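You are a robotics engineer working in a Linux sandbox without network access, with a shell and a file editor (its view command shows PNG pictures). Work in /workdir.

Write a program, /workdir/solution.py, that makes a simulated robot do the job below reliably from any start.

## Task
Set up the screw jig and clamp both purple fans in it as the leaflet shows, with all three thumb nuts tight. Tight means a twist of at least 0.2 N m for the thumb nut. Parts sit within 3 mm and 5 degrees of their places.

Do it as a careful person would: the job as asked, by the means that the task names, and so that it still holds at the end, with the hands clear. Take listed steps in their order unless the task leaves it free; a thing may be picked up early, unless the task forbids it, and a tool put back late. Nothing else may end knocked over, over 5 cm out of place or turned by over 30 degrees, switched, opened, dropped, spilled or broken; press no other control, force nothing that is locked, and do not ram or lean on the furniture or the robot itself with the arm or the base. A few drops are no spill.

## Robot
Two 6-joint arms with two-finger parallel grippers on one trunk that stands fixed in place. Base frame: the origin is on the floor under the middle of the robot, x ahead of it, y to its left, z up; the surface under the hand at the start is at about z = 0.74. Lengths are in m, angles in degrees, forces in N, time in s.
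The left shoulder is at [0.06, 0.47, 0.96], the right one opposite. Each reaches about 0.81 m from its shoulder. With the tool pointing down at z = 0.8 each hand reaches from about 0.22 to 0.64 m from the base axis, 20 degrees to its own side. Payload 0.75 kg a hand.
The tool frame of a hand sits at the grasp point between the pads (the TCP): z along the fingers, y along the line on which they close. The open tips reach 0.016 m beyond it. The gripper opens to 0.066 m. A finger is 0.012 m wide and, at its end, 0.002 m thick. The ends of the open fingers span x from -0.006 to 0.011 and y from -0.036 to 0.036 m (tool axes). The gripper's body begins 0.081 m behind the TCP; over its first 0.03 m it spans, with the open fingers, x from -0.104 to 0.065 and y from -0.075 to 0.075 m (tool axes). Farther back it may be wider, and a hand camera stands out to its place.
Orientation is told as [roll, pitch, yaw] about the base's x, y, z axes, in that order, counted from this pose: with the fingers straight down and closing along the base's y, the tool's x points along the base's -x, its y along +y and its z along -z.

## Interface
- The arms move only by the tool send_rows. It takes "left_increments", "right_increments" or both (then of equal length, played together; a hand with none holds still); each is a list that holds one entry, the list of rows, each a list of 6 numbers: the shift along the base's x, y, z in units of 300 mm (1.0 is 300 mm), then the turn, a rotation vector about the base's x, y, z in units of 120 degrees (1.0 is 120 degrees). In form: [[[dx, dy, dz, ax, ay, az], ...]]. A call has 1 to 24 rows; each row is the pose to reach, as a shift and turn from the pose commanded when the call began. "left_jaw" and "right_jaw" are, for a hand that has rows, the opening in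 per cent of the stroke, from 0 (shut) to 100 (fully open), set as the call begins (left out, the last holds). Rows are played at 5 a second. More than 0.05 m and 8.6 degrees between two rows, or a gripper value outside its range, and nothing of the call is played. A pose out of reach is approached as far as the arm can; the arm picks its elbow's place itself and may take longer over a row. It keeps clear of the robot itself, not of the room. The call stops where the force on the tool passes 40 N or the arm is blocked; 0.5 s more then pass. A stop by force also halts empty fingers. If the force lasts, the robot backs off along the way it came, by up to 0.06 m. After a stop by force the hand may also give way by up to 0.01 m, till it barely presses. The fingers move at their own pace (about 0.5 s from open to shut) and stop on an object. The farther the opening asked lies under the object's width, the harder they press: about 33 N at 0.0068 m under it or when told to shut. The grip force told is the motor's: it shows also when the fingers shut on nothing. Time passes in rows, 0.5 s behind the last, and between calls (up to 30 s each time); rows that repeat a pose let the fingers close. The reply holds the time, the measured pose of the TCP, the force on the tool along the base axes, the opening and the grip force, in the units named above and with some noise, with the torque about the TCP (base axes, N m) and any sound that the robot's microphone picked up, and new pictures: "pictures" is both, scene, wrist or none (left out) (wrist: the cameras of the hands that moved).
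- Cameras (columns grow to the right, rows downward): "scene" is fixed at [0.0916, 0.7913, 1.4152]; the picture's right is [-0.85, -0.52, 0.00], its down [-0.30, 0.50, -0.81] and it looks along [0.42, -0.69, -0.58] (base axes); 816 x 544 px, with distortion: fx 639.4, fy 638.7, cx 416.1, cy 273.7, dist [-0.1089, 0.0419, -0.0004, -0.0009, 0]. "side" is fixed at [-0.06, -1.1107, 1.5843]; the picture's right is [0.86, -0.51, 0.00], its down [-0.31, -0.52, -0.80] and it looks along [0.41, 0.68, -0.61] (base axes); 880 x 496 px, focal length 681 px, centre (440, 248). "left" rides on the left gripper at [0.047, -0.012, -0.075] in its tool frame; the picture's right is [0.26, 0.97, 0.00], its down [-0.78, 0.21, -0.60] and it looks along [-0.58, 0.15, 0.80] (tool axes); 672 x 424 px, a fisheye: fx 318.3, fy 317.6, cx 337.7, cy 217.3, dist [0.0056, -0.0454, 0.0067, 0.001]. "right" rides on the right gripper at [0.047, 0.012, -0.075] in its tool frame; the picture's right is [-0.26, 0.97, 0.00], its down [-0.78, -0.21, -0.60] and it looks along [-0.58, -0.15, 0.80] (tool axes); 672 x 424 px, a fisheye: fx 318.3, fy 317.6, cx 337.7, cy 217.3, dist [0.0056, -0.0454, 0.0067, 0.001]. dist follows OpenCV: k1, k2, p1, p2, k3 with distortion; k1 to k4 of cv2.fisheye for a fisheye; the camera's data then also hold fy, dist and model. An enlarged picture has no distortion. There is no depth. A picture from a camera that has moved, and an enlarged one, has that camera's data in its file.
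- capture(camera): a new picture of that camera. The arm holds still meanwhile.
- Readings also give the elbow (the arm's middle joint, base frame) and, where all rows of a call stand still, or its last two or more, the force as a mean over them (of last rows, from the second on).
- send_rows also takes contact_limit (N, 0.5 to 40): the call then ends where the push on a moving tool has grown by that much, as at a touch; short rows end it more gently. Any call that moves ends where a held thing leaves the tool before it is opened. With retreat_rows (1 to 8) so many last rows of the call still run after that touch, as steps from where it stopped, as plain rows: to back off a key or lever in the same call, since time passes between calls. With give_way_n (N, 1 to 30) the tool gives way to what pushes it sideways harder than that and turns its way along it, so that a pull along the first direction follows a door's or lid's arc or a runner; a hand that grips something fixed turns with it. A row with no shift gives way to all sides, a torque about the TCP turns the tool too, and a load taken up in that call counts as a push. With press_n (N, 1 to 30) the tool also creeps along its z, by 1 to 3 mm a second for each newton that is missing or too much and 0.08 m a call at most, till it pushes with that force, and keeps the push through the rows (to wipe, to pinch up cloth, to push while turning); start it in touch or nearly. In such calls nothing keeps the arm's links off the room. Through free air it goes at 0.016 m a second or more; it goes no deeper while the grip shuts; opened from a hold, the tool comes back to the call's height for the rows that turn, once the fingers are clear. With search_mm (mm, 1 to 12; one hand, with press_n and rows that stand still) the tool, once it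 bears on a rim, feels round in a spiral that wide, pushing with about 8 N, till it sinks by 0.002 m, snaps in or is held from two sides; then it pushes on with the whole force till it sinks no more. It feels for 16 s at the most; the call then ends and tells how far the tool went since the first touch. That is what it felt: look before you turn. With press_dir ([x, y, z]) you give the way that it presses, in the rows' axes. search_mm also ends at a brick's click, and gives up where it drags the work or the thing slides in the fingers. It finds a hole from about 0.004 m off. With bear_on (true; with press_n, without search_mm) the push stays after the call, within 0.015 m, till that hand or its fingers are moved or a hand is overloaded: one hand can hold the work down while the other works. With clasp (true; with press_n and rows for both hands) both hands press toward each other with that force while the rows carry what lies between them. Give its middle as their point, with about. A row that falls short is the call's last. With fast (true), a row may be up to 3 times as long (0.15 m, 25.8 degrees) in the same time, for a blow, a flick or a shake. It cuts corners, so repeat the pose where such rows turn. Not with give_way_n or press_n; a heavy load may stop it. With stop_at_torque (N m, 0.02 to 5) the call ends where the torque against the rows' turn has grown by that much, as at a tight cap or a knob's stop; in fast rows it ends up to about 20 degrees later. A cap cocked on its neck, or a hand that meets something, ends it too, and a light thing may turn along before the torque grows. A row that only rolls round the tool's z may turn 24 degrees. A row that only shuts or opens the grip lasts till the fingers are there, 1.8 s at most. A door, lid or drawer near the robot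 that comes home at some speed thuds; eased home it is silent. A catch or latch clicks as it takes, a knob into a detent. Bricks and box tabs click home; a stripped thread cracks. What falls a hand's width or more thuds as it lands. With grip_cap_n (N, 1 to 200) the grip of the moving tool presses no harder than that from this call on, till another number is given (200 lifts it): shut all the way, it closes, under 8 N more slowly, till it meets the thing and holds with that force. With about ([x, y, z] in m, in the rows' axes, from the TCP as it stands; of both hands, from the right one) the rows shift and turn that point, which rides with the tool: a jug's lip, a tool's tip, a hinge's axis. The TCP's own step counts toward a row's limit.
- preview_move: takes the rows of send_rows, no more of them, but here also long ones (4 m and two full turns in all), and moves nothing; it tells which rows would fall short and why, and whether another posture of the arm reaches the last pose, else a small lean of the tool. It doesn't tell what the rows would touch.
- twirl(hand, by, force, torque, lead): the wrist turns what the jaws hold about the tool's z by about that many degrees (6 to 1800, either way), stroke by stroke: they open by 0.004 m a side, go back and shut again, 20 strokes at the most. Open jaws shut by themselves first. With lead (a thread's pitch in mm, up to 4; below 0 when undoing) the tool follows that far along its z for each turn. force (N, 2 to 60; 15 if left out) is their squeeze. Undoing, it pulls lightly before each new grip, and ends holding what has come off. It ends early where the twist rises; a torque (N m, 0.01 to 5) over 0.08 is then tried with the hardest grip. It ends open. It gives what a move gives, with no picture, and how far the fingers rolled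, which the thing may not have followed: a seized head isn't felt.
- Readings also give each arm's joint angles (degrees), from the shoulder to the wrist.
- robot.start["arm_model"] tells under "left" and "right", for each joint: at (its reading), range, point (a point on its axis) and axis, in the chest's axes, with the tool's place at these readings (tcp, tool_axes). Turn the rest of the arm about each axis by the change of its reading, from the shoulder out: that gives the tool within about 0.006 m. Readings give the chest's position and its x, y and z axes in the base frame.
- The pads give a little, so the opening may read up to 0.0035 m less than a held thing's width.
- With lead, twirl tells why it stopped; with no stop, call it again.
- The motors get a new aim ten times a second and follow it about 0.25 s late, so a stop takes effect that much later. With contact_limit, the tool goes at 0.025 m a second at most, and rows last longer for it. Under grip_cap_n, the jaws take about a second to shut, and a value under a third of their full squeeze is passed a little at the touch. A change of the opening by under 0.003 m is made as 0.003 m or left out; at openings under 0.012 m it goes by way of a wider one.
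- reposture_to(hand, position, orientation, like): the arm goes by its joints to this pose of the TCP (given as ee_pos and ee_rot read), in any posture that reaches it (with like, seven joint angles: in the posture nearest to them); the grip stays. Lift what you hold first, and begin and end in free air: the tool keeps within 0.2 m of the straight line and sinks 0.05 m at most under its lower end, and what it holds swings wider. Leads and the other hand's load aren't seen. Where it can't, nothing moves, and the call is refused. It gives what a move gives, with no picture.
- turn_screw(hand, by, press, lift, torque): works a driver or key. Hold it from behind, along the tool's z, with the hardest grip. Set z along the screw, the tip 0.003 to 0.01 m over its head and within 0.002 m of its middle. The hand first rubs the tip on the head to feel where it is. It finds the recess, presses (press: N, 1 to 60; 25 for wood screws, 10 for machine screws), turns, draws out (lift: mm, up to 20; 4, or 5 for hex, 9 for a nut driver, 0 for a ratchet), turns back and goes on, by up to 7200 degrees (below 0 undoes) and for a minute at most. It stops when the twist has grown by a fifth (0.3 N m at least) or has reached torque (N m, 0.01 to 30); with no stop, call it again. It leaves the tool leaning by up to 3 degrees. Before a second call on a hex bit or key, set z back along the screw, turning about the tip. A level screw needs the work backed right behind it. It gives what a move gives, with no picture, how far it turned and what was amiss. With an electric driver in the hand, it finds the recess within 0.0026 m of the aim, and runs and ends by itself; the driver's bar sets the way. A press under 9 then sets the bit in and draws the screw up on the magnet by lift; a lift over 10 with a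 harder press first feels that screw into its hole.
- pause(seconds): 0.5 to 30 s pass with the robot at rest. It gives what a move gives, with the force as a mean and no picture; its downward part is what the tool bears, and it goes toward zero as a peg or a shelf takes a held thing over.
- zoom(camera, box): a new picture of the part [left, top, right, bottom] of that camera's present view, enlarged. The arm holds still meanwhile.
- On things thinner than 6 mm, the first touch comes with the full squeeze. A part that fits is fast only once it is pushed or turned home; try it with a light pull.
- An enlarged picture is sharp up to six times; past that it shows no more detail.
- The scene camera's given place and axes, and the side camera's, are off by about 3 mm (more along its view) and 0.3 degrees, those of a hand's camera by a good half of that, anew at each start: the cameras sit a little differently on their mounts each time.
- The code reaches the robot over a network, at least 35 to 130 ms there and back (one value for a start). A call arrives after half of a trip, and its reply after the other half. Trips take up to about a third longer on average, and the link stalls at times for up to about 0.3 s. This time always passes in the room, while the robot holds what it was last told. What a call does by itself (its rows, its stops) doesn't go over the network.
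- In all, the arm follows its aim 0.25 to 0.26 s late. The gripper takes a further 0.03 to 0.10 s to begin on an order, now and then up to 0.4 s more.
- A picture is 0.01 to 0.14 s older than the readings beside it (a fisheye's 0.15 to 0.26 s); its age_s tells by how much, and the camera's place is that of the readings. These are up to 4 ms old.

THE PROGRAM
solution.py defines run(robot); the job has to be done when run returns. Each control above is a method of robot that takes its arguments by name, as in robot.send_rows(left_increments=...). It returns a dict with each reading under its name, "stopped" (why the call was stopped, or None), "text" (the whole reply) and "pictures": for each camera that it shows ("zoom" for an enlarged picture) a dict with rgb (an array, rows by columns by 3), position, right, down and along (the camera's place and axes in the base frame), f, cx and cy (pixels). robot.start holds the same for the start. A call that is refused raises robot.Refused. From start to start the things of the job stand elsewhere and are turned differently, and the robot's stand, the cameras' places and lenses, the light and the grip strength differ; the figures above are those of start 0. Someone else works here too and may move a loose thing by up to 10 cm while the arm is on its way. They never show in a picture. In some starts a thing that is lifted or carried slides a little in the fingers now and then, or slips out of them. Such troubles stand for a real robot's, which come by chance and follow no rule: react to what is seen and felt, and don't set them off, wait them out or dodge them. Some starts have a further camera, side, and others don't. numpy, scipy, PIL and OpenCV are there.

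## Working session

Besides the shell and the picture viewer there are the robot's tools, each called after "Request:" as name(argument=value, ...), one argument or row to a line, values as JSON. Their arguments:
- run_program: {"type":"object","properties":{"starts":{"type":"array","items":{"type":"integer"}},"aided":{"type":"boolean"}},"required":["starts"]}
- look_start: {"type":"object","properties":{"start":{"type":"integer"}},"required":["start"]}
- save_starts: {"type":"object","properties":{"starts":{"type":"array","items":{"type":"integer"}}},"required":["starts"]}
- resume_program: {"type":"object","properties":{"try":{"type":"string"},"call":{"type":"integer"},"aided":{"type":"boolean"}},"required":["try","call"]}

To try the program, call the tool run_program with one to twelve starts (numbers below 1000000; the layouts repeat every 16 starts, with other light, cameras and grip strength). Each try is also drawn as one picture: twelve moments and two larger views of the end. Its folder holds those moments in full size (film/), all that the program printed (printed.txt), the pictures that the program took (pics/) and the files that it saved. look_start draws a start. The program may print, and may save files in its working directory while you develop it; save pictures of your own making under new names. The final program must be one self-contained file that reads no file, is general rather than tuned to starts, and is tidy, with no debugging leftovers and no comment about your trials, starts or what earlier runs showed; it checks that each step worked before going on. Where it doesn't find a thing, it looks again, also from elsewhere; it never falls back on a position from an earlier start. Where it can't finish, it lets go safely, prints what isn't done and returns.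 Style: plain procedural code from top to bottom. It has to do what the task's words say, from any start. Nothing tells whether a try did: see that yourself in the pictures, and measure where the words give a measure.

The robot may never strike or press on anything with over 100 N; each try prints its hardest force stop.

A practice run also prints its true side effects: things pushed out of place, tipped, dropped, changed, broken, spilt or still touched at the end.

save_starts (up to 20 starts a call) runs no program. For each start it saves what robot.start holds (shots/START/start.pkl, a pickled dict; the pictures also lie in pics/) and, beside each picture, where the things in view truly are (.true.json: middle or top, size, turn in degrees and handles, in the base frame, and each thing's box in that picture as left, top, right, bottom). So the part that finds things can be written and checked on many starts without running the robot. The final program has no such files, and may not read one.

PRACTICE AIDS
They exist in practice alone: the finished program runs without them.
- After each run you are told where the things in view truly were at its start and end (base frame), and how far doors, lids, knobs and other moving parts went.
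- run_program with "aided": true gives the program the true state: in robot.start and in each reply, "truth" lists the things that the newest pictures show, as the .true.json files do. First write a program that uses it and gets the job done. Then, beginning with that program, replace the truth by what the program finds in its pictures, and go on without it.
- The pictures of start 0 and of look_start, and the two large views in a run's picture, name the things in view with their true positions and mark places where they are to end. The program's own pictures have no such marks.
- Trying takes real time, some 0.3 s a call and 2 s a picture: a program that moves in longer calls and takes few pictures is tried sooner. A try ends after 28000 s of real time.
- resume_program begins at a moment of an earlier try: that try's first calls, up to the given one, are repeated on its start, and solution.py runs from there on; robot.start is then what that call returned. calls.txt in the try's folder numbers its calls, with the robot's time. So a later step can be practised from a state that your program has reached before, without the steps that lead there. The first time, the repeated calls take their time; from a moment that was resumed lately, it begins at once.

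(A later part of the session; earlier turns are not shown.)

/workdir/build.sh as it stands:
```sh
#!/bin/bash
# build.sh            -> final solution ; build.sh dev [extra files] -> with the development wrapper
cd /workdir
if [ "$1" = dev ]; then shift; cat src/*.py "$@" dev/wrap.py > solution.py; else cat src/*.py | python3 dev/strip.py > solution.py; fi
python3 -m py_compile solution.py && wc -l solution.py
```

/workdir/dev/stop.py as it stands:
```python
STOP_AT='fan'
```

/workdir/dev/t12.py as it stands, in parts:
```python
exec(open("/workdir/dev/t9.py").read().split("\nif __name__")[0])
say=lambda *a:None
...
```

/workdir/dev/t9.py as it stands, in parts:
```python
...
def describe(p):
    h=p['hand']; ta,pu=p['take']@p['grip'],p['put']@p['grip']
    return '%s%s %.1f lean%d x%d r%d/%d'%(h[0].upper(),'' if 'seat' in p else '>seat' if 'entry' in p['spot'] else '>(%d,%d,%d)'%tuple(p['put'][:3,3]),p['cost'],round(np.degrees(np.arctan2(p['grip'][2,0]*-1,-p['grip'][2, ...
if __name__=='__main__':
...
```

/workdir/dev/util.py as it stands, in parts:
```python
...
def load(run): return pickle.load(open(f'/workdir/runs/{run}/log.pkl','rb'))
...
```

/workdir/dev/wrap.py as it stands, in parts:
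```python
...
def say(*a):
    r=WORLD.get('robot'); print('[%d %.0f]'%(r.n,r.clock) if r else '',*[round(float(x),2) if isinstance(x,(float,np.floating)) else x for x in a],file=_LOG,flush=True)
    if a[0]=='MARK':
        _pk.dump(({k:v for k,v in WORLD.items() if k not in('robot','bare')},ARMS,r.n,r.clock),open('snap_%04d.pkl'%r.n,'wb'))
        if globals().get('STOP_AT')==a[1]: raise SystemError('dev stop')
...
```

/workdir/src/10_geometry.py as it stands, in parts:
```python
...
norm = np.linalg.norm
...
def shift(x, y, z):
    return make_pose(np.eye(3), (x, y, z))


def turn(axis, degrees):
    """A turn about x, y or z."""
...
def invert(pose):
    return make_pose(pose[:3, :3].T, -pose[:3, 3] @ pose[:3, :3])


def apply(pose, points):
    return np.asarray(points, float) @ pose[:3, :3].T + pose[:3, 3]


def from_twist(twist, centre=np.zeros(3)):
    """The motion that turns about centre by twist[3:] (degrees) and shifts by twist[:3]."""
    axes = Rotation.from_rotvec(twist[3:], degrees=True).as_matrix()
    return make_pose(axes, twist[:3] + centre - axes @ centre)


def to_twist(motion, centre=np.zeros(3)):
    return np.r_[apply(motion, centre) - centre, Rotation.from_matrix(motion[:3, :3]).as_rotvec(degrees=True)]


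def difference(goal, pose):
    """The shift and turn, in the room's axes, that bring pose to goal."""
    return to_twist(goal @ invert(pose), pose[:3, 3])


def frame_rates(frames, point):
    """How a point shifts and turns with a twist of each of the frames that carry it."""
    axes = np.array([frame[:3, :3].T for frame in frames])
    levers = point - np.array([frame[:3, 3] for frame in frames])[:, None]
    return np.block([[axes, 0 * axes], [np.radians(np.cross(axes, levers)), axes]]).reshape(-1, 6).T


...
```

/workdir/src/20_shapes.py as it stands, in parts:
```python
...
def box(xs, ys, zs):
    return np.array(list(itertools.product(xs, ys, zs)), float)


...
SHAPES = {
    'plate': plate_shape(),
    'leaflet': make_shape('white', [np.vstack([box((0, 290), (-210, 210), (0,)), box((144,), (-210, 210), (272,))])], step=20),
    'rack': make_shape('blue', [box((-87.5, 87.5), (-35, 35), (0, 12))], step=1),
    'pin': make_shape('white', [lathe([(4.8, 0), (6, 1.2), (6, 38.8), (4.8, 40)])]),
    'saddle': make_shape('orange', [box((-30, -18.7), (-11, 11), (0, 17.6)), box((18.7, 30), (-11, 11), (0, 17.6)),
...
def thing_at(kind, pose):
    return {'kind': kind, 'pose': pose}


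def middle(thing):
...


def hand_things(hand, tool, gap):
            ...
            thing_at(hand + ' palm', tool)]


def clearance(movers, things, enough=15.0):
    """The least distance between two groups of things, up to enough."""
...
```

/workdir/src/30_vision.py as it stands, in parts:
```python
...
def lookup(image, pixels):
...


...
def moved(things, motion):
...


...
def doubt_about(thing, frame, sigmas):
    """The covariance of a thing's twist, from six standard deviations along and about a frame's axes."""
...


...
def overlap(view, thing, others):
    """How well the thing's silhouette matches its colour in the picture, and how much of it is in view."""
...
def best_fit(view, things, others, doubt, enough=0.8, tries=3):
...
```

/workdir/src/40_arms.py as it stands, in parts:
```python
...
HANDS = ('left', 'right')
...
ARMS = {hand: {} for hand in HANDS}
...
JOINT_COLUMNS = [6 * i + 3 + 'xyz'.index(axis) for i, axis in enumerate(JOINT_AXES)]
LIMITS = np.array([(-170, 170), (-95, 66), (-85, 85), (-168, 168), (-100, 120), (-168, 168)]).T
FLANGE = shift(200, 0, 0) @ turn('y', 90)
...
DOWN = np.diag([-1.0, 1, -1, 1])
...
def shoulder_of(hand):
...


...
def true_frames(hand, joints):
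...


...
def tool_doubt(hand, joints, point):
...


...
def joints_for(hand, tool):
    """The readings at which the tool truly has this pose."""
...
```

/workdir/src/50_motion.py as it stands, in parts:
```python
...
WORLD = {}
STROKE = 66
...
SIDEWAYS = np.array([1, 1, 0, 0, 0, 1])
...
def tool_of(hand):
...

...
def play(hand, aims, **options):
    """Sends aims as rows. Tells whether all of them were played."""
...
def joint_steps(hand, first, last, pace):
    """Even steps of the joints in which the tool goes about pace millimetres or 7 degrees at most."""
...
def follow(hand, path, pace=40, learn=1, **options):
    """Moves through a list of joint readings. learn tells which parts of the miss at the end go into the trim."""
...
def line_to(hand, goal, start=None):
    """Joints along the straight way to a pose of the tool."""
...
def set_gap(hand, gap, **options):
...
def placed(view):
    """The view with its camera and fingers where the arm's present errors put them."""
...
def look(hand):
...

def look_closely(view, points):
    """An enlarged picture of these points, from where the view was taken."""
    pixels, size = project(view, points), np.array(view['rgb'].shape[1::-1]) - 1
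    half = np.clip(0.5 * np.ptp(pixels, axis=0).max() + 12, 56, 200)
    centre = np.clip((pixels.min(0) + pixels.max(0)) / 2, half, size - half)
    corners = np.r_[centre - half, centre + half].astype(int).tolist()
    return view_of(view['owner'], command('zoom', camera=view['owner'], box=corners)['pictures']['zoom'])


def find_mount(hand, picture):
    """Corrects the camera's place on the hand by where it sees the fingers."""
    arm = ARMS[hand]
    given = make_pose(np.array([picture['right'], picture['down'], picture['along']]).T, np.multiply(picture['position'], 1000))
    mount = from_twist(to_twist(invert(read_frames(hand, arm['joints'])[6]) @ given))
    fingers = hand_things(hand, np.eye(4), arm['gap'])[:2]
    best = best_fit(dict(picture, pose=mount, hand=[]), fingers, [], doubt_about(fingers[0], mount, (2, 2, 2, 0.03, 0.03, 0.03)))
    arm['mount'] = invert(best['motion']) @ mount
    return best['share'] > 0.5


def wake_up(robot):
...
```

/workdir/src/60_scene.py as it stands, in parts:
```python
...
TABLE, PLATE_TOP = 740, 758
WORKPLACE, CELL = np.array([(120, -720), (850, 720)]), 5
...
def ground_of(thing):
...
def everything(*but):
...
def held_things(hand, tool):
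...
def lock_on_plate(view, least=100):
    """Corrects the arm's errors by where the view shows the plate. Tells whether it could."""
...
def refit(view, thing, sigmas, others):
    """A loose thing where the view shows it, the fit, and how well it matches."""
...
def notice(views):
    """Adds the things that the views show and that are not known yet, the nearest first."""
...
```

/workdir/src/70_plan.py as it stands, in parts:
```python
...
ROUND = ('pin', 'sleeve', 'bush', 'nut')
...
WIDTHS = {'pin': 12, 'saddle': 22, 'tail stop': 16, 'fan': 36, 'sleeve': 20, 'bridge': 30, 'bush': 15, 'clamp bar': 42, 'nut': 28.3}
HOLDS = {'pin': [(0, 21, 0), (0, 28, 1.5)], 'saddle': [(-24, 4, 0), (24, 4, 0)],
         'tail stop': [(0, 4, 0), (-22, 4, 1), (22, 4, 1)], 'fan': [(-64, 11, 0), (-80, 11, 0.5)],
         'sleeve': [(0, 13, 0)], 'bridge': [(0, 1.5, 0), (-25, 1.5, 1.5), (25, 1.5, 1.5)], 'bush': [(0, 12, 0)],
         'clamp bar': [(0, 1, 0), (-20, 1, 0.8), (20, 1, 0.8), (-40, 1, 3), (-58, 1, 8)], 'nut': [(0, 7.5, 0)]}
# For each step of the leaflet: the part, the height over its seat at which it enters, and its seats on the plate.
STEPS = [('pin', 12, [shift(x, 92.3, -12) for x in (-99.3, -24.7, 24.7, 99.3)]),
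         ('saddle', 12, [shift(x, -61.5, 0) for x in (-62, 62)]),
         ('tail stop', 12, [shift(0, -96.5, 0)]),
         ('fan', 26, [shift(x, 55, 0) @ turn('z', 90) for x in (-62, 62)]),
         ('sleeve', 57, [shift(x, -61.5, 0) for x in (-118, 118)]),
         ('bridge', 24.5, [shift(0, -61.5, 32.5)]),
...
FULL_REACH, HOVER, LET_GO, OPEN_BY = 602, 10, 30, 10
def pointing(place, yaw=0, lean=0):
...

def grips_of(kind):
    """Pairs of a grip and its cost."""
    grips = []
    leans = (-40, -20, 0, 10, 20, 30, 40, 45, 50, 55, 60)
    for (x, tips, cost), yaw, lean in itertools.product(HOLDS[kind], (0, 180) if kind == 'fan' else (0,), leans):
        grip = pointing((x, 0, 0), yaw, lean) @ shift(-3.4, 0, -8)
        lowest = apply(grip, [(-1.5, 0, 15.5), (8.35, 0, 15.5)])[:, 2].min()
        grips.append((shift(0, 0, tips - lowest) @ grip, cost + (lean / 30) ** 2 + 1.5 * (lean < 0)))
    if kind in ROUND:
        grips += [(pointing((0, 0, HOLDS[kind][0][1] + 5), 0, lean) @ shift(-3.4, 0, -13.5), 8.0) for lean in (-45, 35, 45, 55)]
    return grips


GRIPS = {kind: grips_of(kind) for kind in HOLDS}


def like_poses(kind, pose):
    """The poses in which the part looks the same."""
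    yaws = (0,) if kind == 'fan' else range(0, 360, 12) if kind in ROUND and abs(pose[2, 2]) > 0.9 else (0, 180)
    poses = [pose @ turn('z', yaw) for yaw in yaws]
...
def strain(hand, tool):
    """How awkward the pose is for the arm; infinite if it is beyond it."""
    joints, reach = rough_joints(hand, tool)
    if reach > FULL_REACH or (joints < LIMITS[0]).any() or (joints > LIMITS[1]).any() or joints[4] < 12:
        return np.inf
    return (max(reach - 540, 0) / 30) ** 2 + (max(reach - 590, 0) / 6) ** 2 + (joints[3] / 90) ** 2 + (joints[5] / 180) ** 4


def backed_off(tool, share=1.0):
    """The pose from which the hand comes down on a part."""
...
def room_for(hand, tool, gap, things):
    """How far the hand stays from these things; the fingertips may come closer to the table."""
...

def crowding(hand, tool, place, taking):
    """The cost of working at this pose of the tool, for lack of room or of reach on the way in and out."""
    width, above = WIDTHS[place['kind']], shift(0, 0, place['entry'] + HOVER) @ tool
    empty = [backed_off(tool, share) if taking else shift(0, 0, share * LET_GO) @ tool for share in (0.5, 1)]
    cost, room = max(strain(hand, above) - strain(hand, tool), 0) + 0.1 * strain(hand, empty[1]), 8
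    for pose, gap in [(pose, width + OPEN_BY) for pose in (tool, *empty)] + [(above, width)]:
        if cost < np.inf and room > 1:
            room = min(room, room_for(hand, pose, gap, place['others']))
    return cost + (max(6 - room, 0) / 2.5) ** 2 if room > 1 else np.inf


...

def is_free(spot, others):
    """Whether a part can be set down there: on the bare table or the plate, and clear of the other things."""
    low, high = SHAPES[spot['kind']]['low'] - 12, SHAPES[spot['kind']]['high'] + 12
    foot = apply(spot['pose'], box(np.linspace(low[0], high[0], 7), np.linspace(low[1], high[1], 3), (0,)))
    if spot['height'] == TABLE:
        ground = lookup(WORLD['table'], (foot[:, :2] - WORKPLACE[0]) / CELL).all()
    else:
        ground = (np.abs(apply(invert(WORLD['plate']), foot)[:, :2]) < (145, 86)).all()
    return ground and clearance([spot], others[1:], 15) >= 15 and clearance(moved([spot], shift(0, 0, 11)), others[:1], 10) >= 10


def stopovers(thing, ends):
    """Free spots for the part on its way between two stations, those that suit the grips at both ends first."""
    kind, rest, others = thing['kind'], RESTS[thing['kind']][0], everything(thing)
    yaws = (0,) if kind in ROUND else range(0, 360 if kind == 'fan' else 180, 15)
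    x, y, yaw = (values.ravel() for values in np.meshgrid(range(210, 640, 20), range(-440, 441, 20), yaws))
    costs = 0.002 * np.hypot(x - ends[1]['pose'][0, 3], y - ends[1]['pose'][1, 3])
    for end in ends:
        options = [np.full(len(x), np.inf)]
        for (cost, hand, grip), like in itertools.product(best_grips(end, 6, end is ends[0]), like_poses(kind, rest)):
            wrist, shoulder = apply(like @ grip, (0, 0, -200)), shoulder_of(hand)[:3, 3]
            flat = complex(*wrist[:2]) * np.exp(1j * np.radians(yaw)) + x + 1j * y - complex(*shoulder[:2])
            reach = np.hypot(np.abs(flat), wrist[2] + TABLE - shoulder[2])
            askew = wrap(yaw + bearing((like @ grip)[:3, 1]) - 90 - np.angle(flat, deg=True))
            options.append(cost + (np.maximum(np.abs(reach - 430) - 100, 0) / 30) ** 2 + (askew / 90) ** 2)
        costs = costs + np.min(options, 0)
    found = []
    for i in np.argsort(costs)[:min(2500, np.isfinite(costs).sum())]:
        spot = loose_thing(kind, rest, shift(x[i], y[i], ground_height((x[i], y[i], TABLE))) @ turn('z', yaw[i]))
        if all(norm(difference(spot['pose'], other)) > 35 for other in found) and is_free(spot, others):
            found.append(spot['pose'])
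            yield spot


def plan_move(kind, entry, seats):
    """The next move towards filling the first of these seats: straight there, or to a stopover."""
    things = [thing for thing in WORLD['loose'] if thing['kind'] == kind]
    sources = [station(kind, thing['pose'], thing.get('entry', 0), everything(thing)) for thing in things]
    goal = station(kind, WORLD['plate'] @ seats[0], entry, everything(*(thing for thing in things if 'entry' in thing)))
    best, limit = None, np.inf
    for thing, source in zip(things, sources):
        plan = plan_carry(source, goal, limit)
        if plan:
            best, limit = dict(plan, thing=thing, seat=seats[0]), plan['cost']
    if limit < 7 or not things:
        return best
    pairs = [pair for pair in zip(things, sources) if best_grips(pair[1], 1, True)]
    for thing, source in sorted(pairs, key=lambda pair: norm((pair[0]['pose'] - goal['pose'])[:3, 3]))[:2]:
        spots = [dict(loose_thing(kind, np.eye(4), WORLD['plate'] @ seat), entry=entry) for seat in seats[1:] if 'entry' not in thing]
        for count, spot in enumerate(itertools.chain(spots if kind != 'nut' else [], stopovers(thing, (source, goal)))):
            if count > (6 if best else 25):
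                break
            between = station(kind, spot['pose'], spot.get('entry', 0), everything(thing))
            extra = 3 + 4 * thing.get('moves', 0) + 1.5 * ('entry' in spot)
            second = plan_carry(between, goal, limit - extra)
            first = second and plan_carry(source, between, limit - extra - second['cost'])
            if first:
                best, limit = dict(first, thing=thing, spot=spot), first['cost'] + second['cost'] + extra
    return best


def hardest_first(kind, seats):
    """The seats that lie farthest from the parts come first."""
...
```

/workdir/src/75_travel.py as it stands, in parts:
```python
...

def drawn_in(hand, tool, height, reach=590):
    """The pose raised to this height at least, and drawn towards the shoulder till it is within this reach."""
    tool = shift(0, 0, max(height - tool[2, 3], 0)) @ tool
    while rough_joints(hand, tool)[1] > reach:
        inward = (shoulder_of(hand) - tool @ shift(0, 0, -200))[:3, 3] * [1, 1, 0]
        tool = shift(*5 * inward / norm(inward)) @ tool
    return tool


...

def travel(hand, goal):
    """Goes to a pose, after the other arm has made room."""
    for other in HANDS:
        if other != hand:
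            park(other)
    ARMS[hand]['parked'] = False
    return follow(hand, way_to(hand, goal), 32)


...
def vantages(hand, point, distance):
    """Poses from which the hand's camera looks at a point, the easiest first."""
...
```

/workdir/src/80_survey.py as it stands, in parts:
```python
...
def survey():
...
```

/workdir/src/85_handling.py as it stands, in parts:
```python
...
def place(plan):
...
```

```bash
cd /workdir && python3 -c "
import pickle; s=pickle.load(open('shots/4/start.pkl','rb')); print(str(s['arm_model']['right'])[:900])"
python3 - <<'EOF'
s=open('/workdir/src/70_plan.py').read()
a=s.index('def grips_of'); b=s.index('GRIPS = ')
s=s[:a]+'''def grips_of(kind):
    """Each grip has the tool's pose, its cost, and the width that it spans."""
    grips = []
    leans = (-40, -20, 0, 10, 20, 30, 40, 45, 50, 55, 60)
    for (x, tips, cost), yaw, lean in itertools.product(HOLDS[kind], (0, 180) if kind == 'fan' else (0,), leans):
        grip = pointing((x, 0, 0), yaw, lean) @ shift(-3.4, 0, -8)
        lowest = apply(grip, [(-1.5, 0, 15.5), (8.35, 0, 15.5)])[:, 2].min()
        grips.append((shift(0, 0, tips - lowest) @ grip, cost + (lean / 30) ** 2 + 1.5 * (lean < 0), WIDTHS[kind]))
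    if kind in ROUND:
        grips += [(pointing((0, 0, HOLDS[kind][0][1] + 5), 0, lean) @ shift(-3.4, 0, -13.5), 8, WIDTHS[kind])
                  for lean in (-45, 35, 45, 55)]
    if kind == 'fan':
        for tilt, yaw, lean in itertools.product((-22, 22), (0, 180), (20, 30, 40)):
            grip = shift(-70, 0, 19.5) @ turn('x', tilt) @ pointing((0, 0, 0), yaw, lean) @ shift(-3.4, 0, -9)
            grips.append((grip, 7 + (lean / 30) ** 2, 39.4))
    return [{'pose': pose, 'cost': cost, 'width': width} for pose, cost, width in grips]


'''+s[b:]
a=s.index('def crowding'); b=s.index('def is_free')
s=s[:a]+'''def crowding(hand, tool, width, place, taking):
    """The cost of working at this pose of the tool, for lack of room or of reach on the way in and out."""
    above = shift(0, 0, place['entry'] + HOVER) @ tool
    empty = [backed_off(tool, share) if taking else shift(0, 0, share * LET_GO) @ tool for share in (0.5, 1)]
    cost, room = max(strain(hand, above) - strain(hand, tool), 0) + 0.1 * strain(hand, empty[1]), 8
    for pose, gap in [(pose, width + OPEN_BY) for pose in (tool, *empty)] + [(above, width)]:
        if cost < np.inf and room > 1:
            room = min(room, room_for(hand, pose, gap, place['others']))
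    return cost + (max(6 - room, 0) / 2.5) ** 2 if room > 1 else np.inf


def station(kind, pose, entry, others):
    """A place where a part is taken or put, with what each hand and grip costs there at the least."""
    options = {}
    for hand, (number, grip) in itertools.product(HANDS, enumerate(GRIPS[kind])):
        if norm((pose - shoulder_of(hand))[:2, 3]) < 850:
            costs = [(strain(hand, like @ grip['pose']), like) for like in like_poses(kind, pose) if (like @ grip['pose'])[2, 2] < -0.45]
            costs = sorted((pair for pair in costs if pair[0] < np.inf), key=lambda pair: pair[0])
            if costs:
                options[hand, number] = costs
    return {'kind': kind, 'pose': pose, 'entry': entry, 'others': others, 'options': options, 'checked': {}}


def best_stance(place, hand, number, taking):
    """The cost and the part's pose for a hand and grip that take it from a station, or put it there."""
    if (hand, number, taking) not in place['checked']:
        best, grip = (np.inf, None), GRIPS[place['kind']][number]
        for cost, like in place['options'][hand, number]:
            if cost < best[0]:
                cost += crowding(hand, like @ grip['pose'], grip['width'], place, taking)
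                best = (cost, like) if cost < best[0] else best
        place['checked'][hand, number, taking] = best
    return place['checked'][hand, number, taking]


def plan_carry(source, goal, limit):
    """The cheapest way to carry a part from one station to another, if it costs less than the limit."""
    grips, plan = GRIPS[source['kind']], None
    bounds = {key: grips[key[1]]['cost'] + 0.5 * options[0][0] + goal['options'][key][0][0]
              for key, options in source['options'].items() if key in goal['options']}
    for hand, number in sorted(bounds, key=bounds.get):
        if bounds[hand, number] >= limit:
            break
        put_cost, put = best_stance(goal, hand, number, False)
        take_cost, take = best_stance(source, hand, number, True) if put_cost < np.inf else (np.inf, None)
        if grips[number]['cost'] + 0.5 * take_cost + put_cost < limit:
            limit = grips[number]['cost'] + 0.5 * take_cost + put_cost
            plan = {'cost': limit, 'hand': hand, 'grip': grips[number], 'take': take, 'put': put, 'entry': goal['entry']}
    return plan


def best_grips(place, count, taking):
    """The cheapest hands and grips at a station, with their costs."""
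    grips, best = GRIPS[place['kind']], []
    for hand, number in sorted(place['options'], key=lambda key: grips[key[1]]['cost'] + place['options'][key][0][0]):
        cost = grips[number]['cost'] + best_stance(place, hand, number, taking)[0]
        if cost < np.inf:
            best.append((cost, hand, grips[number]['pose']))
        if len(best) == count:
            break
    return best


'''+s[b:]
a=s.index("    low, high = SHAPES[spot['kind']]['low'] - 12"); b=s.index('def stopovers')
s=s[:a]+'''    shape = SHAPES[spot['kind']]
    half = (shape['high'] - shape['middle']) * (0.8, 0.5, 0) + 15
    foot = apply(spot['pose'], shape['middle'] + box(np.linspace(-1, 1, 7), (-1, 0, 1), (0,)) * half)
    if spot['height'] == TABLE:
        ground = lookup(WORLD['table'], (foot[:, :2] - WORKPLACE[0]) / CELL).all()
    else:
        ground = (np.abs(apply(invert(WORLD['plate']), foot)[:, :2]) < (145, 86)).all()
    return ground and clearance([spot], others[1:], 12) >= 12 and clearance(moved([spot], shift(0, 0, 9)), others[:1], 8) >= 8


'''+s[b:]
s=s.replace("range(210, 640, 20), range(-440, 441, 20), yaws","range(210, 640, 10), range(-440, 441, 20), yaws")
s=s.replace("for i in np.argsort(costs)[:min(2500, np.isfinite(costs).sum())]:","on_plate = (np.abs(apply(invert(WORLD['plate']), np.c_[x, y, 0 * x])[:, :2]) < (145, 125)).all(1)\n    costs[on_plate & (kind not in ROUND)] = np.inf\n    for i in np.argsort(costs)[:min(6000, np.isfinite(costs).sum())]:")
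s=s.replace("    for thing, source in zip(things, sources):\n        plan = plan_carry(source, goal, limit)\n        if plan:\n            best, limit = dict(plan, thing=thing, seat=seats[0]), plan['cost']","    for thing, source in zip(things, sources):\n        plan = plan_carry(source, goal, limit)\n        if plan:\n            best, limit = dict(plan, thing=thing, seat=seats[0]), plan['cost']")
s=s.replace("""    return (max(reach - 540, 0) / 30) ** 2 + (max(reach - 590, 0) / 6) ** 2 + (joints[3] / 90) ** 2 + (joints[5] / 180) ** 4""",
"""    ends = np.maximum([(reach - 540) / 30, (reach - 590) / 6, (joints[1] - 66) / 2.5, (22 - joints[4]) / 8], 0)
    return ends @ ends + (joints[3] / 90) ** 2 + (joints[5] / 180) ** 4""")
open('/workdir/src/70_plan.py','w').write(s)
s=open('/workdir/src/40_arms.py').read().replace('(-95, 66)','(-95, 70.5)'); open('/workdir/src/40_arms.py','w').write(s)
s=open('/workdir/dev/t9.py').read().replace("h=p['hand'];","h=p['hand']; tl='T' if p['grip']['width']==39.4 else ''; p=dict(p,grip=p['grip']['pose']);").replace("h[0].upper(),","h[0].upper()+tl,"); open('/workdir/dev/t9.py','w').write(s)
EOF
(python3 dev/t9.py 011_start3 011_start4 011_start6 > /tmp/a.txt 2>&1 &  python3 dev/t9.py 011_start8 011_start18 011_start14 > /tmp/b.txt 2>&1; wait); cat /tmp/a.txt /tmp/b.txt | grep  "====\|NONE\|Error\|fan\|clamp\| s$" | cut -c1-200
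```

```text
{'at': [41.38, 10.77, 0.0, 86.11, -0.05, 83.93, 41.3], 'range': [[-175.0, 175.0], [-104.0, 70.0], [0.0, 0.0], [2.0, 178.0], [-175.0, 175.0], [-105.0, 126.0], [-175.0, 175.0]], 'point': [[0.06, -0.47, -0.0481], [0.06, -0.47, 0.0], [0.06, -0.47, 0.0], [0.1459, -0.3943, 0.2836], [0.2949, -0.263, 0.2597], [0.3694, -0.1974, 0.2477], [0.3684, -0.1984, 0.143]], 'axis': [[0.0, 0.0, 1.0], [-0.6611, 0.7503, 0.0], [0.0, 0.0, 0.0], [-0.6611, 0.7503, 0.0], [0.7449, 0.6563, -0.1197], [-0.6612, 0.7502, -0.0009], [-0.0099, -0.0099, -0.9999]], 'slides': [False, False, False, False, False, False, False], 'tcp': [0.3675, -0.1994, 0.048], 'tool_axes': [[-1.0, -0.0008, 0.0091], [-0.0008, 1.0, -0.0099], [-0.0091, -0.0099, -0.9999]]}
===== 011_start3
fan L>seat 5.7 lean45 x-80 r444/568 | R 6.2 lean45 x-80 r579/483 | L 5.8 lean40 x-80 r466/575
clamp bar none
13 s
===== 011_start4
fan L>(330,49,742) 0.5 lean10 x-64 r549/526 | R 13.0 lean55 x-80 r393/585 | none
clamp bar R>(310,-120,740) 0.0 lean0 x0 r505/439 | L 1.2 lean30 x0 r537/542
21 s
===== 011_start6
fan L>seat 4.7 lean40 x-80 r482/562 | R 5.9 lean40 x-80 r584/487 | L 4.9 lean30 x-80 r449/580
clamp bar R 10.5 lean50 x-20 r378/593
10 s
===== 011_start8
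fan L>(497,92,742) 0.3 lean10 x-64 r551/524 | R 5.9 lean30 x-80 r568/584 | L>(497,92,742) 0.2 lean10 x-64 r548/524 | R 3.1 lean20 x-80 r590/476
clamp bar R 0.6 lean20 x0 r412/545
25 s
===== 011_start18
fan LT 11.4 lean20 x-70 r433/575 | L 0.7 lean20 x-64 r403/540
clamp bar R 5.6 lean45 x-20 r455/576
9 s
===== 011_start14
fan L 7.4 lean45 x-80 r401/578 | none
clamp bar R>(370,-80,740) 0.0 lean0 x0 r547/482 | L 8.8 lean50 x-20 r492/591
13 s
```

```bash
cd /workdir && sed -i 's/(-95, 70.5)/(-95, 69)/' src/40_arms.py && sed -i 's/(joints\[1\] - 66) \/ 2.5/(joints[1] - 64.5) \/ 2/; s/(-40, 1, 3), (-58, 1, 8)\]/(40, 1, 3), (-40, 1, 3), (-56, 1, 7), (-68, 1, 12)]/; s/(40, 1, 3), (-40/(-40/' src/70_plan.py && python3 - <<'EOF'
s=open('/workdir/src/75_travel.py').read()
a=s.index('def drawn_in'); b=s.index('def travel')
s=s[:a]+'''def moving_things(hand, joints):
    tool = true_frames(hand, joints)[6]
    return hand_things(hand, tool, ARMS[hand]['gap']) + held_things(hand, tool)


def lowest(things):
    return min(apply(thing['pose'], SHAPES[thing['kind']]['cloud'])[:, 2].min() for thing in things)


def raised(hand, joints, height, elbow):
    """The posture with the elbow bent this far at least, and the shoulder lifted till hand and load are over this height."""
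    joints = joints.copy()
    bend = max(elbow - joints[2], 0)
    joints[1:3] += (-0.6 * bend, bend)
    while lowest(moving_things(hand, joints)) < height and joints[1] > LIMITS[0, 1]:
        joints[1] -= 1
    return joints


def least_room(hand, path):
    """How far the hand and its load stay clear of the margin, which narrows towards both ends of the path."""
    arm, things, least = ARMS[hand], everything(), 0
    ends = [true_frames(hand, joints)[6][:3, 3] for joints in (arm['joints'], path[-1])]
    for first, last in zip([arm['joints'], *path], path):
        for joints in joint_steps(hand, first, last, 14):
            shapes = moving_things(hand, joints)
            margin = min(22, 0.25 * min(norm(shapes[2]['pose'][:3, 3] - end) for end in ends))
            least = min(least, lowest(shapes) - TABLE - margin, clearance(shapes, things, margin) - margin)
    return least


def way_to(hand, goal):
    """The lowest of several ways to a pose that is clear of everything, or else the roomiest."""
    start, end, ways = ARMS[hand]['joints'], joints_for(hand, goal), []
    for height, elbow in ((805, -90), (830, -90), (860, -90), (860, 0), (890, 25)):
        path = [raised(hand, start, height, -90), raised(hand, start, height, elbow),
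                raised(hand, end, height, elbow), raised(hand, end, height, -90), end]
        path = [joints for joints, before in zip(path, [start, *path]) if norm(joints - before) > 0.01] or [end]
        ways.append((least_room(hand, path), -len(ways), path))
        if ways[-1][0] >= 0:
            break
    say('  way', hand, [round(float(way[0]), 1) for way in ways])
    return max(ways, key=lambda way: way[:2])[2]


'''+s[b:]
open('/workdir/src/75_travel.py','w').write(s)
s=open('/workdir/src/50_motion.py').read()
a=s.index('def look_closely'); b=s.index('def find_mount')
s=s[:a]+s[b:]
open('/workdir/src/50_motion.py','w').write(s)
EOF
cat > src/85_handling.py <<'EOF'

# ---------------------------------------------------------------- keeping track of the loose things

def is_loose(thing):
    return any(other is thing for other in WORLD['loose'])


def forget(thing):
    WORLD['loose'] = [other for other in WORLD['loose'] if other is not thing]


def known(kind):
    return [thing for thing in WORLD['loose'] + WORLD['seated'] if thing['kind'] == kind]


def refresh(view):
    """Follows the things that have shifted a little, forgets those that are gone, and adds the new ones."""
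    for thing in list(WORLD['loose']):
        if norm(middle(thing) - view['pose'][:3, 3]) < 340 and 'entry' not in thing:
            others = everything(thing) + held_things(view['owner'], view['tool'])
            match, shown = overlap(view, thing, others)
            if shown > 0.5 and match < 0.6:
                found, _, (match, shown) = refit(view, thing, (4, 4, 1.5, 0.3, 0.3, 4), others)
                say('  refit', thing['kind'], middle(thing), middle(found), match, shown)
                if match > 0.6:
                    thing['pose'] = found['pose']
                elif shown > 0.5:
                    forget(thing)
    notice([view])


def look_at(point, skip=0):
    """Looks at a point from over the table, with the nearer hand; skip chooses another side."""
    hand, sides = 'left' if point[1] > 0 else 'right', []
    for tool in vantages(hand, point, 280):
        if all(norm(difference(tool, other)[3:]) > 40 for other in sides):
            sides.append(tool)
        if len(sides) > skip:
            break
    if sides:
        set_gap(hand, STROKE)
        travel(hand, sides[-1])
        view = look(hand)
        lock_on_plate(view, 300)
        refresh(placed(view))


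def seek(kind, count):
    """Looks about till this many parts of a kind are known: where one was lost, then all over the table."""
    side = np.sign(sum(thing['pose'][1, 3] for thing in known(kind) if is_loose(thing)) or 1)
    grid = [np.array([x, y * sign, TABLE]) for sign in (side, -side) for y in (300, 500, 120) for x in (380, 620)]
    lost = [WORLD['lost']] if WORLD.get('lost') is not None else []
    for point, skip in [(point, skip) for point in lost for skip in (0, 1)] + [(point, skip) for skip in (0, 1) for point in grid]:
        if len(known(kind)) >= count:
            break
        say('  seeking', kind, point, skip)
        look_at(point, skip)
    WORLD['lost'] = None
    return len(known(kind)) >= count


# ---------------------------------------------------------------- picking

def locate(hand, thing):
    """The motion that brings a loose thing to where the hand's camera sees it, or None."""
    view = look(hand)
    upright = thing['kind'] in ROUND and abs(thing['pose'][2, 2]) > 0.9
    length = 2 * SHAPES[thing['kind']]['radius']
    doubt = doubt_about(thing, ground_of(thing), (2.5 + length / 40, 3, 0.5, 0.2, 0.2, 0 if upright else 3))
    result = best_fit(view, [thing], everything(thing), doubt + 2 * tool_doubt(hand, view['joints'], middle(thing)), 0.85)
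    match, shown = overlap(view, moved([thing], result['motion'])[0], everything(thing))
    say('  locate', result['share'], result['count'], match, shown, to_twist(result['motion'], middle(thing)))
    there = result['share'] > 0.55 and match > 0.55
    if there:
        thing['pose'] = ground_of(dict(thing, pose=result['motion'] @ thing['pose'])) @ thing['rest']
    else:
        forget(thing)
        WORLD['lost'] = middle(thing)
    refresh(view)
    return result['motion'] if there and is_loose(thing) else None


def settle(hand, goal, allowed, pace=12):
    """Goes straight to a pose, and again while it misses by more than allowed."""
    for _ in range(4):
        if not follow(hand, line_to(hand, goal), pace):
            return False
        miss = difference(goal, tool_of(hand))
        say('  settle', miss)
        if norm(miss[:3]) < allowed:
            break
    return norm(miss[:3]) < 2.5 * allowed


def rise(hand, height):
    return follow(hand, line_to(hand, shift(0, 0, height) @ tool_of(hand)), 10)


def let_go(hand):
    """Takes the strain off the arm, opens the fingers and lifts them clear."""
    arm = ARMS[hand]
    follow(hand, [arm['joints']], learn=0)
    set_gap(hand, arm['held']['width'] + OPEN_BY)
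    arm['held'] = None
    rise(hand, LET_GO)


def holds(hand):
    return -4.5 < ARMS[hand]['gap'] - ARMS[hand]['held']['width'] < 2.5


def measure_held(hand, view):
    """Fits the part in the fingers. Tells whether the view shows it."""
    view, held = placed(view), ARMS[hand]['held']
    part = held_things(hand, view['tool'])[0]
    results = []
    for scale in (1, 3):
        doubt = doubt_about(part, view['tool'], np.array([1, 0.3, 1, 1.5, 0.5, 1]) * 0.3)
        columns = frame_rates([view['tool']], middle(part)) * np.array([2, 0.3, 2, 1, 2.5, 0.7]) * scale
        results.append(best_fit(view, [part], everything(), doubt + columns @ columns.T, 0.8, 2))
        if results[-1]['share'] > 0.8:
            break
    result = max(results, key=lambda result: result['share'] * result['count'])
    pose = invert(view['tool']) @ result['motion'] @ part['pose']
    say('  held', result['share'], result['count'], difference(pose, held['pose']))
    if result['share'] > 0.5:
        held['pose'] = pose
    return result['share'] > 0.5


def pick(plan):
    """Tells whether the part is in the hand and off the ground."""
    hand, thing, grip = plan['hand'], plan['thing'], plan['grip']
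    tool = plan['take'] @ grip['pose']
    set_gap(hand, STROKE if lowest(moving_things(hand, ARMS[hand]['joints'])) > 830 else ARMS[hand]['gap'])
    if not travel(hand, backed_off(tool)):
        return False
    set_gap(hand, STROKE if room_for(hand, tool_of(hand), STROKE, everything()) > 4 else grip['width'] + OPEN_BY)
    motion = locate(hand, thing)
    if motion is None or norm(difference(motion @ tool, tool)[:3]) > 25:
        return False
    tool = motion @ tool
    if min(room_for(hand, backed_off(tool, share), grip['width'] + OPEN_BY, everything(thing)) for share in (0, 0.5)) < -2.5:
        return False
    set_gap(hand, grip['width'] + OPEN_BY)
    if not (settle(hand, backed_off(tool, 0.45), 3) and settle(hand, tool, 2.2, 8)):
        rise(hand, LET_GO)
        return False
    set_gap(hand, 0)
    ARMS[hand]['held'] = dict(thing_at(thing['kind'], invert(grip['pose'])), width=grip['width'])
    say('  gripped', ARMS[hand]['gap'], difference(tool, tool_of(hand)))
    if not holds(hand):
        let_go(hand)
        return False
    forget(thing)
    WORLD['lost'] = middle(thing)
    return rise(hand, thing.get('entry', 0) + 22) and holds(hand) and measure_held(hand, look(hand))


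# ---------------------------------------------------------------- placing

def part_miss(hand, put):
    """How the held part's foot would have to move to sit at put."""
    return difference(put, tool_of(hand) @ ARMS[hand]['held']['pose'])


def lower_to(hand, put, height, pace, learn=1):
    return follow(hand, line_to(hand, shift(0, 0, height) @ put @ invert(ARMS[hand]['held']['pose'])), pace, learn)


def sight_seat(hand):
    """Measures the plate and the held part in one picture."""
    view = look(hand)
    lock_on_plate(view)
    return holds(hand) and measure_held(hand, view)


def wiggle(hand, put, radius, depth):
    """Bears down a little harder, draws towards the seat and circles, so that a chamfer can lead the part in."""
    arm = ARMS[hand]
    miss = part_miss(hand, put) * SIDEWAYS * 0.7
    swing = 0 if arm['held']['kind'] in ROUND else 0.4 * np.degrees(radius / SHAPES[arm['held']['kind']]['radius'])
    centre = apply(arm['aim'] @ invert(tool_of(hand)), put[:3, 3])
    aims = []
    for row in range(1, 18):
        size, angle = min(1, row / 3, (17 - row) / 3), row * np.pi / 4
        circling = size * np.array([radius * np.cos(angle), radius * np.sin(angle), 0, 0, 0, swing * np.sin(0.6 * angle)])
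        aims.append(from_twist(circling + miss + (0, 0, -depth, 0, 0, 0), centre) @ arm['aim'])
    arm['trim'] = arm['trim'] + miss
    return play(hand, aims)


def slide_home(hand, put, entry):
    """Lowers the part from its entry to its seat, and wiggles wherever it sticks. Tells whether it got there."""
    height, stuck = entry + 1, 0
    while stuck < 5:
        before = height
        if stuck:
            moving = wiggle(hand, put, 1 + stuck, 3 * (stuck < 3))
        else:
            moving = lower_to(hand, put, max(height - (7 if height > entry - 3 else 25), -4), 3 if height > entry - 3 else 6, 0)
        height = -part_miss(hand, put)[2]
        say('  slide', stuck, part_miss(hand, put), ARMS[hand]['force'])
        if height < 1.3 or not moving:
            break
        stuck = 0 if height < before - 3 else stuck + 1
    return height < 2.5


def off_seat(pose, put, kind):
    """How far the corners of a part lie from their places, at the most."""
    shape = SHAPES[kind]
    corners = box(*np.c_[shape['low'], shape['high']]) * ((0, 0, 1) if kind in ROUND else (1, 1, 1))
    return np.abs(apply(pose, corners) - apply(put, corners)).max()


def place(plan):
    """Brings the held part to its place and lets it go there. Tells whether it did."""
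    hand, put, entry = plan['hand'], plan['put'], plan['entry']
    arm = ARMS[hand]
    kind = arm['held']['kind']
    if not travel(hand, shift(0, 0, entry + HOVER) @ put @ invert(arm['held']['pose'])):
        return False
    for attempt in range(4):
        if not sight_seat(hand):
            return False
        for height in (4, 3, 2.5):
            lower_to(hand, put, entry + height, 5)
            say('  near', part_miss(hand, put))
            if off_seat(shift(0, 0, part_miss(hand, put)[2]) @ tool_of(hand) @ arm['held']['pose'], put, kind) < 1.3:
                break
        trim = arm['trim']
        home = slide_home(hand, put, entry)
        arm['trim'] = trim
        follow(hand, [arm['joints']], learn=0)
        if not holds(hand):
            return False
        measure_held(hand, look(hand))
        say('  home', home, part_miss(hand, put), off_seat(tool_of(hand) @ arm['held']['pose'], put, kind))
        if -part_miss(hand, put)[2] < 3 and off_seat(tool_of(hand) @ arm['held']['pose'], put, kind) < (4 if entry else 6):
            let_go(hand)
            return True
        rise(hand, entry + HOVER + 8 + part_miss(hand, put)[2])
        lower_to(hand, put, entry + HOVER, 5)
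    return False


def lies_at(hand, kind, put):
    """Whether the hand's camera sees the part in this place."""
    view, part = look(hand), thing_at(kind, put)
    lock_on_plate(view)
    view = placed(view)
    result = best_fit(view, [part], everything(), doubt_about(part, put, (1.5, 1.5, 1.5, 1, 1, 1)))
    off = off_seat(result['motion'] @ put, put, kind)
    say('  check', kind, result['share'], result['count'], off, overlap(view, part, everything()))
    return result['share'] > 0.5 and off < 3
EOF
cat > src/95_run.py <<'EOF'

# ---------------------------------------------------------------- the job

def open_seats(seats):
    return [seat for seat in seats if not any((thing['pose'] == seat).all() for thing in WORLD['seated'])]


def assemble():
    for kind, entry, seats in STEPS:
        for _ in range(4 * len(seats) + 4):
            if not open_seats(seats):
                break
            say('MARK', kind)
            if not seek(kind, len(seats) - len(open_seats(seats)) + 1):
                raise RuntimeError('not found: ' + kind)
            plan = plan_move(kind, entry, hardest_first(kind, open_seats(seats)))
            if not plan:
                raise RuntimeError('no plan for ' + kind)
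            say('  plan', plan['hand'], plan['cost'], 'seat' in plan, to_twist(plan['grip']['pose'] @ DOWN), plan['take'][:3, 3], plan['put'][:3, 3])
            if pick(plan) and place(plan):
                lies_at(plan['hand'], kind, plan['put'])
                WORLD['lost'] = None
                if 'seat' in plan:
                    WORLD['seated'].append(thing_at(kind, plan['seat']))
                else:
                    WORLD['loose'].append(dict(plan['spot'], moves=plan['thing'].get('moves', 0) + 1))
            elif ARMS[plan['hand']].get('held'):
                say('FAILED while holding', ARMS[plan['hand']]['gap'])
                look(plan['hand'])
                if holds(plan['hand']):
                    raise RuntimeError('stuck with ' + kind)
                ARMS[plan['hand']]['held'] = None
                WORLD['lost'] = tool_of(plan['hand'])[:3, 3] * (1, 1, 0) + (0, 0, TABLE)
                seek(kind, len(known(kind)) + 1)


def run(robot):
    wake_up(robot)
    survey()
    assemble()
EOF
echo "STOP_AT='nut'" > dev/stop.py; ./build.sh dev dev/stop.py
```

```text
1680 solution.py
```

Request:
run_program(
  starts=[0,3,4,8],
)

```text
start 0: the program ran to its end; ended at 805 s after 493 calls; force stops 0; side effects: none; picture: runs/014_start0/film.png
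truly, at the start (base frame, m): jig plate middle [0.495, 0.0, 0.781], turned -90.0 degrees; locating pin middle [0.548, 0.468, 0.76], turned 149.0 degrees; guide bush middle [0.34, 0.17, 0.75], turned 151.0 degrees; locating pin middle [0.314, 0.029, 0.76], turned -155.0 degrees; guide bush middle [0.425, 0.279, 0.75], turned 39.0 degrees; locating pin middle [0.593, 0.438, 0.76], turned 56.0 degrees; guide bush middle [0.302, 0.292, 0.75], turned 91.0 degrees; locating pin middle [0.342, 0.08, 0.76], turned -16.0 degrees; guide bush middle [0.422, 0.181, 0.75], turned -6.0 degrees; handle saddle middle [0.311, -0.113, 0.749], turned 21.0 degrees; purple hand fan middle [0.56, 0.241, 0.761], turned -91.0 degrees; spacer sleeve middle [0.39, -0.437, 0.756], turned -13.0 degrees; handle saddle middle [0.347, -0.495, 0.749], turned 120.0 degrees; purple hand fan middle [0.55, 0.36, 0.761], turned -90.0 degrees; spacer sleeve middle [0.546, -0.443, 0.756], turned 153.0 degrees; tail stop middle [0.449, -0.306, 0.75], turned -5.0 degrees
truly, at the end (base frame, m): jig plate middle [0.495, -0.001, 0.781], turned -90.0 degrees; locating pin middle [0.587, 0.099, 0.766], turned 90.0 degrees; guide bush middle [0.433, 0.051, 0.801], turned 124.0 degrees; locating pin middle [0.587, -0.025, 0.766], turned -92.0 degrees; guide bush middle [0.433, -0.052, 0.801], turned -98.0 degrees; locating pin middle [0.587, 0.024, 0.766], turned -78.0 degrees; guide bush middle [0.433, 0.072, 0.801], turned 32.0 degrees; locating pin middle [0.587, -0.1, 0.766], turned -57.0 degrees; guide bush middle [0.434, -0.073, 0.801], turned -76.0 degrees; handle saddle middle [0.433, -0.062, 0.767], turned 90.0 degrees; purple hand fan middle [0.501, -0.062, 0.779], turned -90.0 degrees; spacer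 sleeve middle [0.434, -0.119, 0.774], turned 40.0 degrees; handle saddle middle [0.433, 0.061, 0.767], turned 90.0 degrees; purple hand fan middle [0.503, 0.061, 0.779], turned -89.0 degrees; spacer sleeve middle [0.433, 0.117, 0.774], turned -66.0 degrees; tail stop middle [0.398, -0.001, 0.768], turned 90.0 degrees
SystemError('dev stop')

start 3: the program ran to its end; ended at 298 s after 162 calls; force stops 0; side effects: jg plate is still touched; jg pin is still touched; picture: runs/014_start3/film.png
truly, at the start (base frame, m): jig plate middle [0.56, -0.054, 0.781], turned -90.0 degrees; locating pin middle [0.411, 0.399, 0.76], turned 179.0 degrees; guide bush middle [0.477, 0.34, 0.75], turned -114.0 degrees; locating pin middle [0.479, 0.117, 0.76], turned -95.0 degrees; guide bush middle [0.393, 0.129, 0.75], turned 4.0 degrees; locating pin middle [0.355, 0.167, 0.76], turned 65.0 degrees; guide bush middle [0.471, 0.151, 0.75], turned 34.0 degrees; locating pin middle [0.391, 0.081, 0.76], turned -166.0 degrees; guide bush middle [0.476, 0.236, 0.75], turned -119.0 degrees; handle saddle middle [0.543, -0.3, 0.749], turned 171.0 degrees; purple hand fan middle [0.6, 0.185, 0.761], turned -90.0 degrees; spacer sleeve middle [0.392, -0.402, 0.756], turned -46.0 degrees; handle saddle middle [0.435, -0.312, 0.749], turned 24.0 degrees; purple hand fan middle [0.616, 0.353, 0.761], turned -62.0 degrees; spacer sleeve middle [0.544, -0.511, 0.756], turned -63.0 degrees; tail stop middle [0.615, -0.378, 0.75], turned -175.0 degrees
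truly, at the end (base frame, m): jig plate middle [0.56, -0.054, 0.781], turned -90.0 degrees; locating pin middle [0.411, 0.399, 0.76], turned 179.0 degrees; guide bush middle [0.477, 0.34, 0.75], turned -114.0 degrees; locating pin middle [0.65, -0.033, 0.778], turned -89.0 degrees; guide bush middle [0.393, 0.129, 0.75], turned 4.0 degrees; locating pin middle [0.652, -0.078, 0.766], turned 50.0 degrees; guide bush middle [0.471, 0.151, 0.75], turned 34.0 degrees; locating pin middle [0.653, -0.152, 0.766], turned 141.0 degrees; guide bush middle [0.476, 0.236, 0.75], turned -119.0 degrees; handle saddle middle [0.543, -0.3, 0.749], turned 171.0 degrees; purple hand fan middle [0.6, 0.185, 0.761], turned -90.0 degrees; spacer sleeve middle [0.392, -0.402, 0.756], turned -46.0 degrees; handle saddle middle [0.435, -0.312, 0.749], turned 24.0 degrees; purple hand fan middle [0.616, 0.353, 0.761], turned -62.0 degrees; spacer sleeve middle [0.544, -0.511, 0.756], turned -63.0 degrees; tail stop middle [0.615, -0.378, 0.75], turned -175.0 degrees
RuntimeError('stuck with pin')

start 4: the program ran to its end; ended at 852 s after 514 calls; force stops 0; side effects: jg bush is still touched; picture: runs/014_start4/film.png
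truly, at the start (base frame, m): jig plate middle [0.528, 0.007, 0.781], turned -5.0 degrees; locating pin middle [0.312, 0.442, 0.76], turned -170.0 degrees; guide bush middle [0.511, 0.44, 0.75], turned -151.0 degrees; locating pin middle [0.452, 0.34, 0.76], turned -75.0 degrees; guide bush middle [0.438, 0.434, 0.75], turned -167.0 degrees; locating pin middle [0.402, 0.173, 0.76], turned 78.0 degrees; guide bush middle [0.551, 0.464, 0.75], turned 43.0 degrees; locating pin middle [0.331, 0.073, 0.76], turned 49.0 degrees; guide bush middle [0.306, 0.287, 0.75], turned 27.0 degrees; handle saddle middle [0.313, -0.092, 0.749], turned -129.0 degrees; purple hand fan middle [0.546, 0.212, 0.761], turned -90.0 degrees; spacer sleeve middle [0.297, -0.192, 0.756], turned 19.0 degrees; handle saddle middle [0.585, -0.453, 0.749], turned 116.0 degrees; purple hand fan middle [0.619, 0.348, 0.761], turned -88.0 degrees; spacer sleeve middle [0.631, -0.16, 0.756], turned -147.0 degrees; tail stop middle [0.392, -0.319, 0.75], turned -1.0 degrees
truly, at the end (base frame, m): jig plate middle [0.528, 0.007, 0.781], turned -5.0 degrees; locating pin middle [0.437, 0.108, 0.766], turned 158.0 degrees; guide bush middle [0.594, -0.06, 0.801], turned 81.0 degrees; locating pin middle [0.511, 0.101, 0.766], turned -94.0 degrees; guide bush middle [0.574, -0.058, 0.801], turned 102.0 degrees; locating pin middle [0.56, 0.097, 0.766], turned -34.0 degrees; guide bush middle [0.55, 0.372, 0.77], turned -25.0 degrees; locating pin middle [0.635, 0.09, 0.766], turned -40.0 degrees; guide bush middle [0.471, -0.05, 0.801], turned -89.0 degrees; handle saddle middle [0.461, -0.049, 0.767], turned 175.0 degrees; purple hand fan middle [0.59, 0.01, 0.779], turned -5.0 degrees; spacer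 sleeve middle [0.405, -0.044, 0.774], turned 4.0 degrees; handle saddle middle [0.585, -0.06, 0.767], turned 175.0 degrees; purple hand fan middle [0.466, 0.018, 0.779], turned -5.0 degrees; spacer sleeve middle [0.64, -0.064, 0.774], turned -177.0 degrees; tail stop middle [0.52, -0.09, 0.768], turned 175.0 degrees
RuntimeError('stuck with bush')

start 8: the program ran to its end; ended at 280 s after 182 calls; force stops 0; side effects: none; picture: runs/014_start8/film.png
truly, at the start (base frame, m): jig plate middle [0.482, -0.092, 0.781], turned 14.0 degrees; locating pin middle [0.446, 0.298, 0.76], turned 86.0 degrees; guide bush middle [0.426, 0.126, 0.75], turned 73.0 degrees; locating pin middle [0.3, 0.122, 0.76], turned 176.0 degrees; guide bush middle [0.328, 0.334, 0.75], turned 139.0 degrees; locating pin middle [0.718, 0.14, 0.76], turned 148.0 degrees; guide bush middle [0.456, 0.266, 0.75], turned -177.0 degrees; locating pin middle [0.432, 0.089, 0.76], turned 155.0 degrees; guide bush middle [0.529, 0.391, 0.75], turned -78.0 degrees; handle saddle middle [0.373, -0.346, 0.749], turned 90.0 degrees; purple hand fan middle [0.55, 0.135, 0.761], turned -90.0 degrees; spacer sleeve middle [0.641, -0.389, 0.756], turned -109.0 degrees; handle saddle middle [0.44, -0.477, 0.749], turned -19.0 degrees; purple hand fan middle [0.635, 0.283, 0.761], turned -105.0 degrees; spacer sleeve middle [0.384, -0.525, 0.756], turned 44.0 degrees; tail stop middle [0.724, -0.563, 0.75], turned 93.0 degrees
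truly, at the end (base frame, m): jig plate middle [0.482, -0.092, 0.781], turned 14.0 degrees; locating pin middle [0.436, -0.008, 0.766], turned 87.0 degrees; guide bush middle [0.426, 0.126, 0.75], turned 73.0 degrees; locating pin middle [0.484, 0.004, 0.766], turned 163.0 degrees; guide bush middle [0.328, 0.334, 0.75], turned 139.0 degrees; locating pin middle [0.363, -0.026, 0.766], turned 62.0 degrees; guide bush middle [0.456, 0.266, 0.75], turned -177.0 degrees; locating pin middle [0.556, 0.021, 0.766], turned -112.0 degrees; guide bush middle [0.529, 0.391, 0.75], turned -78.0 degrees; handle saddle middle [0.436, -0.166, 0.767], turned 14.0 degrees; purple hand fan middle [0.55, 0.135, 0.761], turned -90.0 degrees; spacer sleeve middle [0.641, -0.389, 0.756], turned -109.0 degrees; handle saddle middle [0.557, -0.136, 0.767], turned 14.0 degrees; purple hand fan middle [0.635, 0.283, 0.761], turned -105.0 degrees; spacer sleeve middle [0.384, -0.525, 0.756], turned 44.0 degrees; tail stop middle [0.724, -0.563, 0.75], turned 93.0 degrees
RuntimeError('no plan for tail stop')
```

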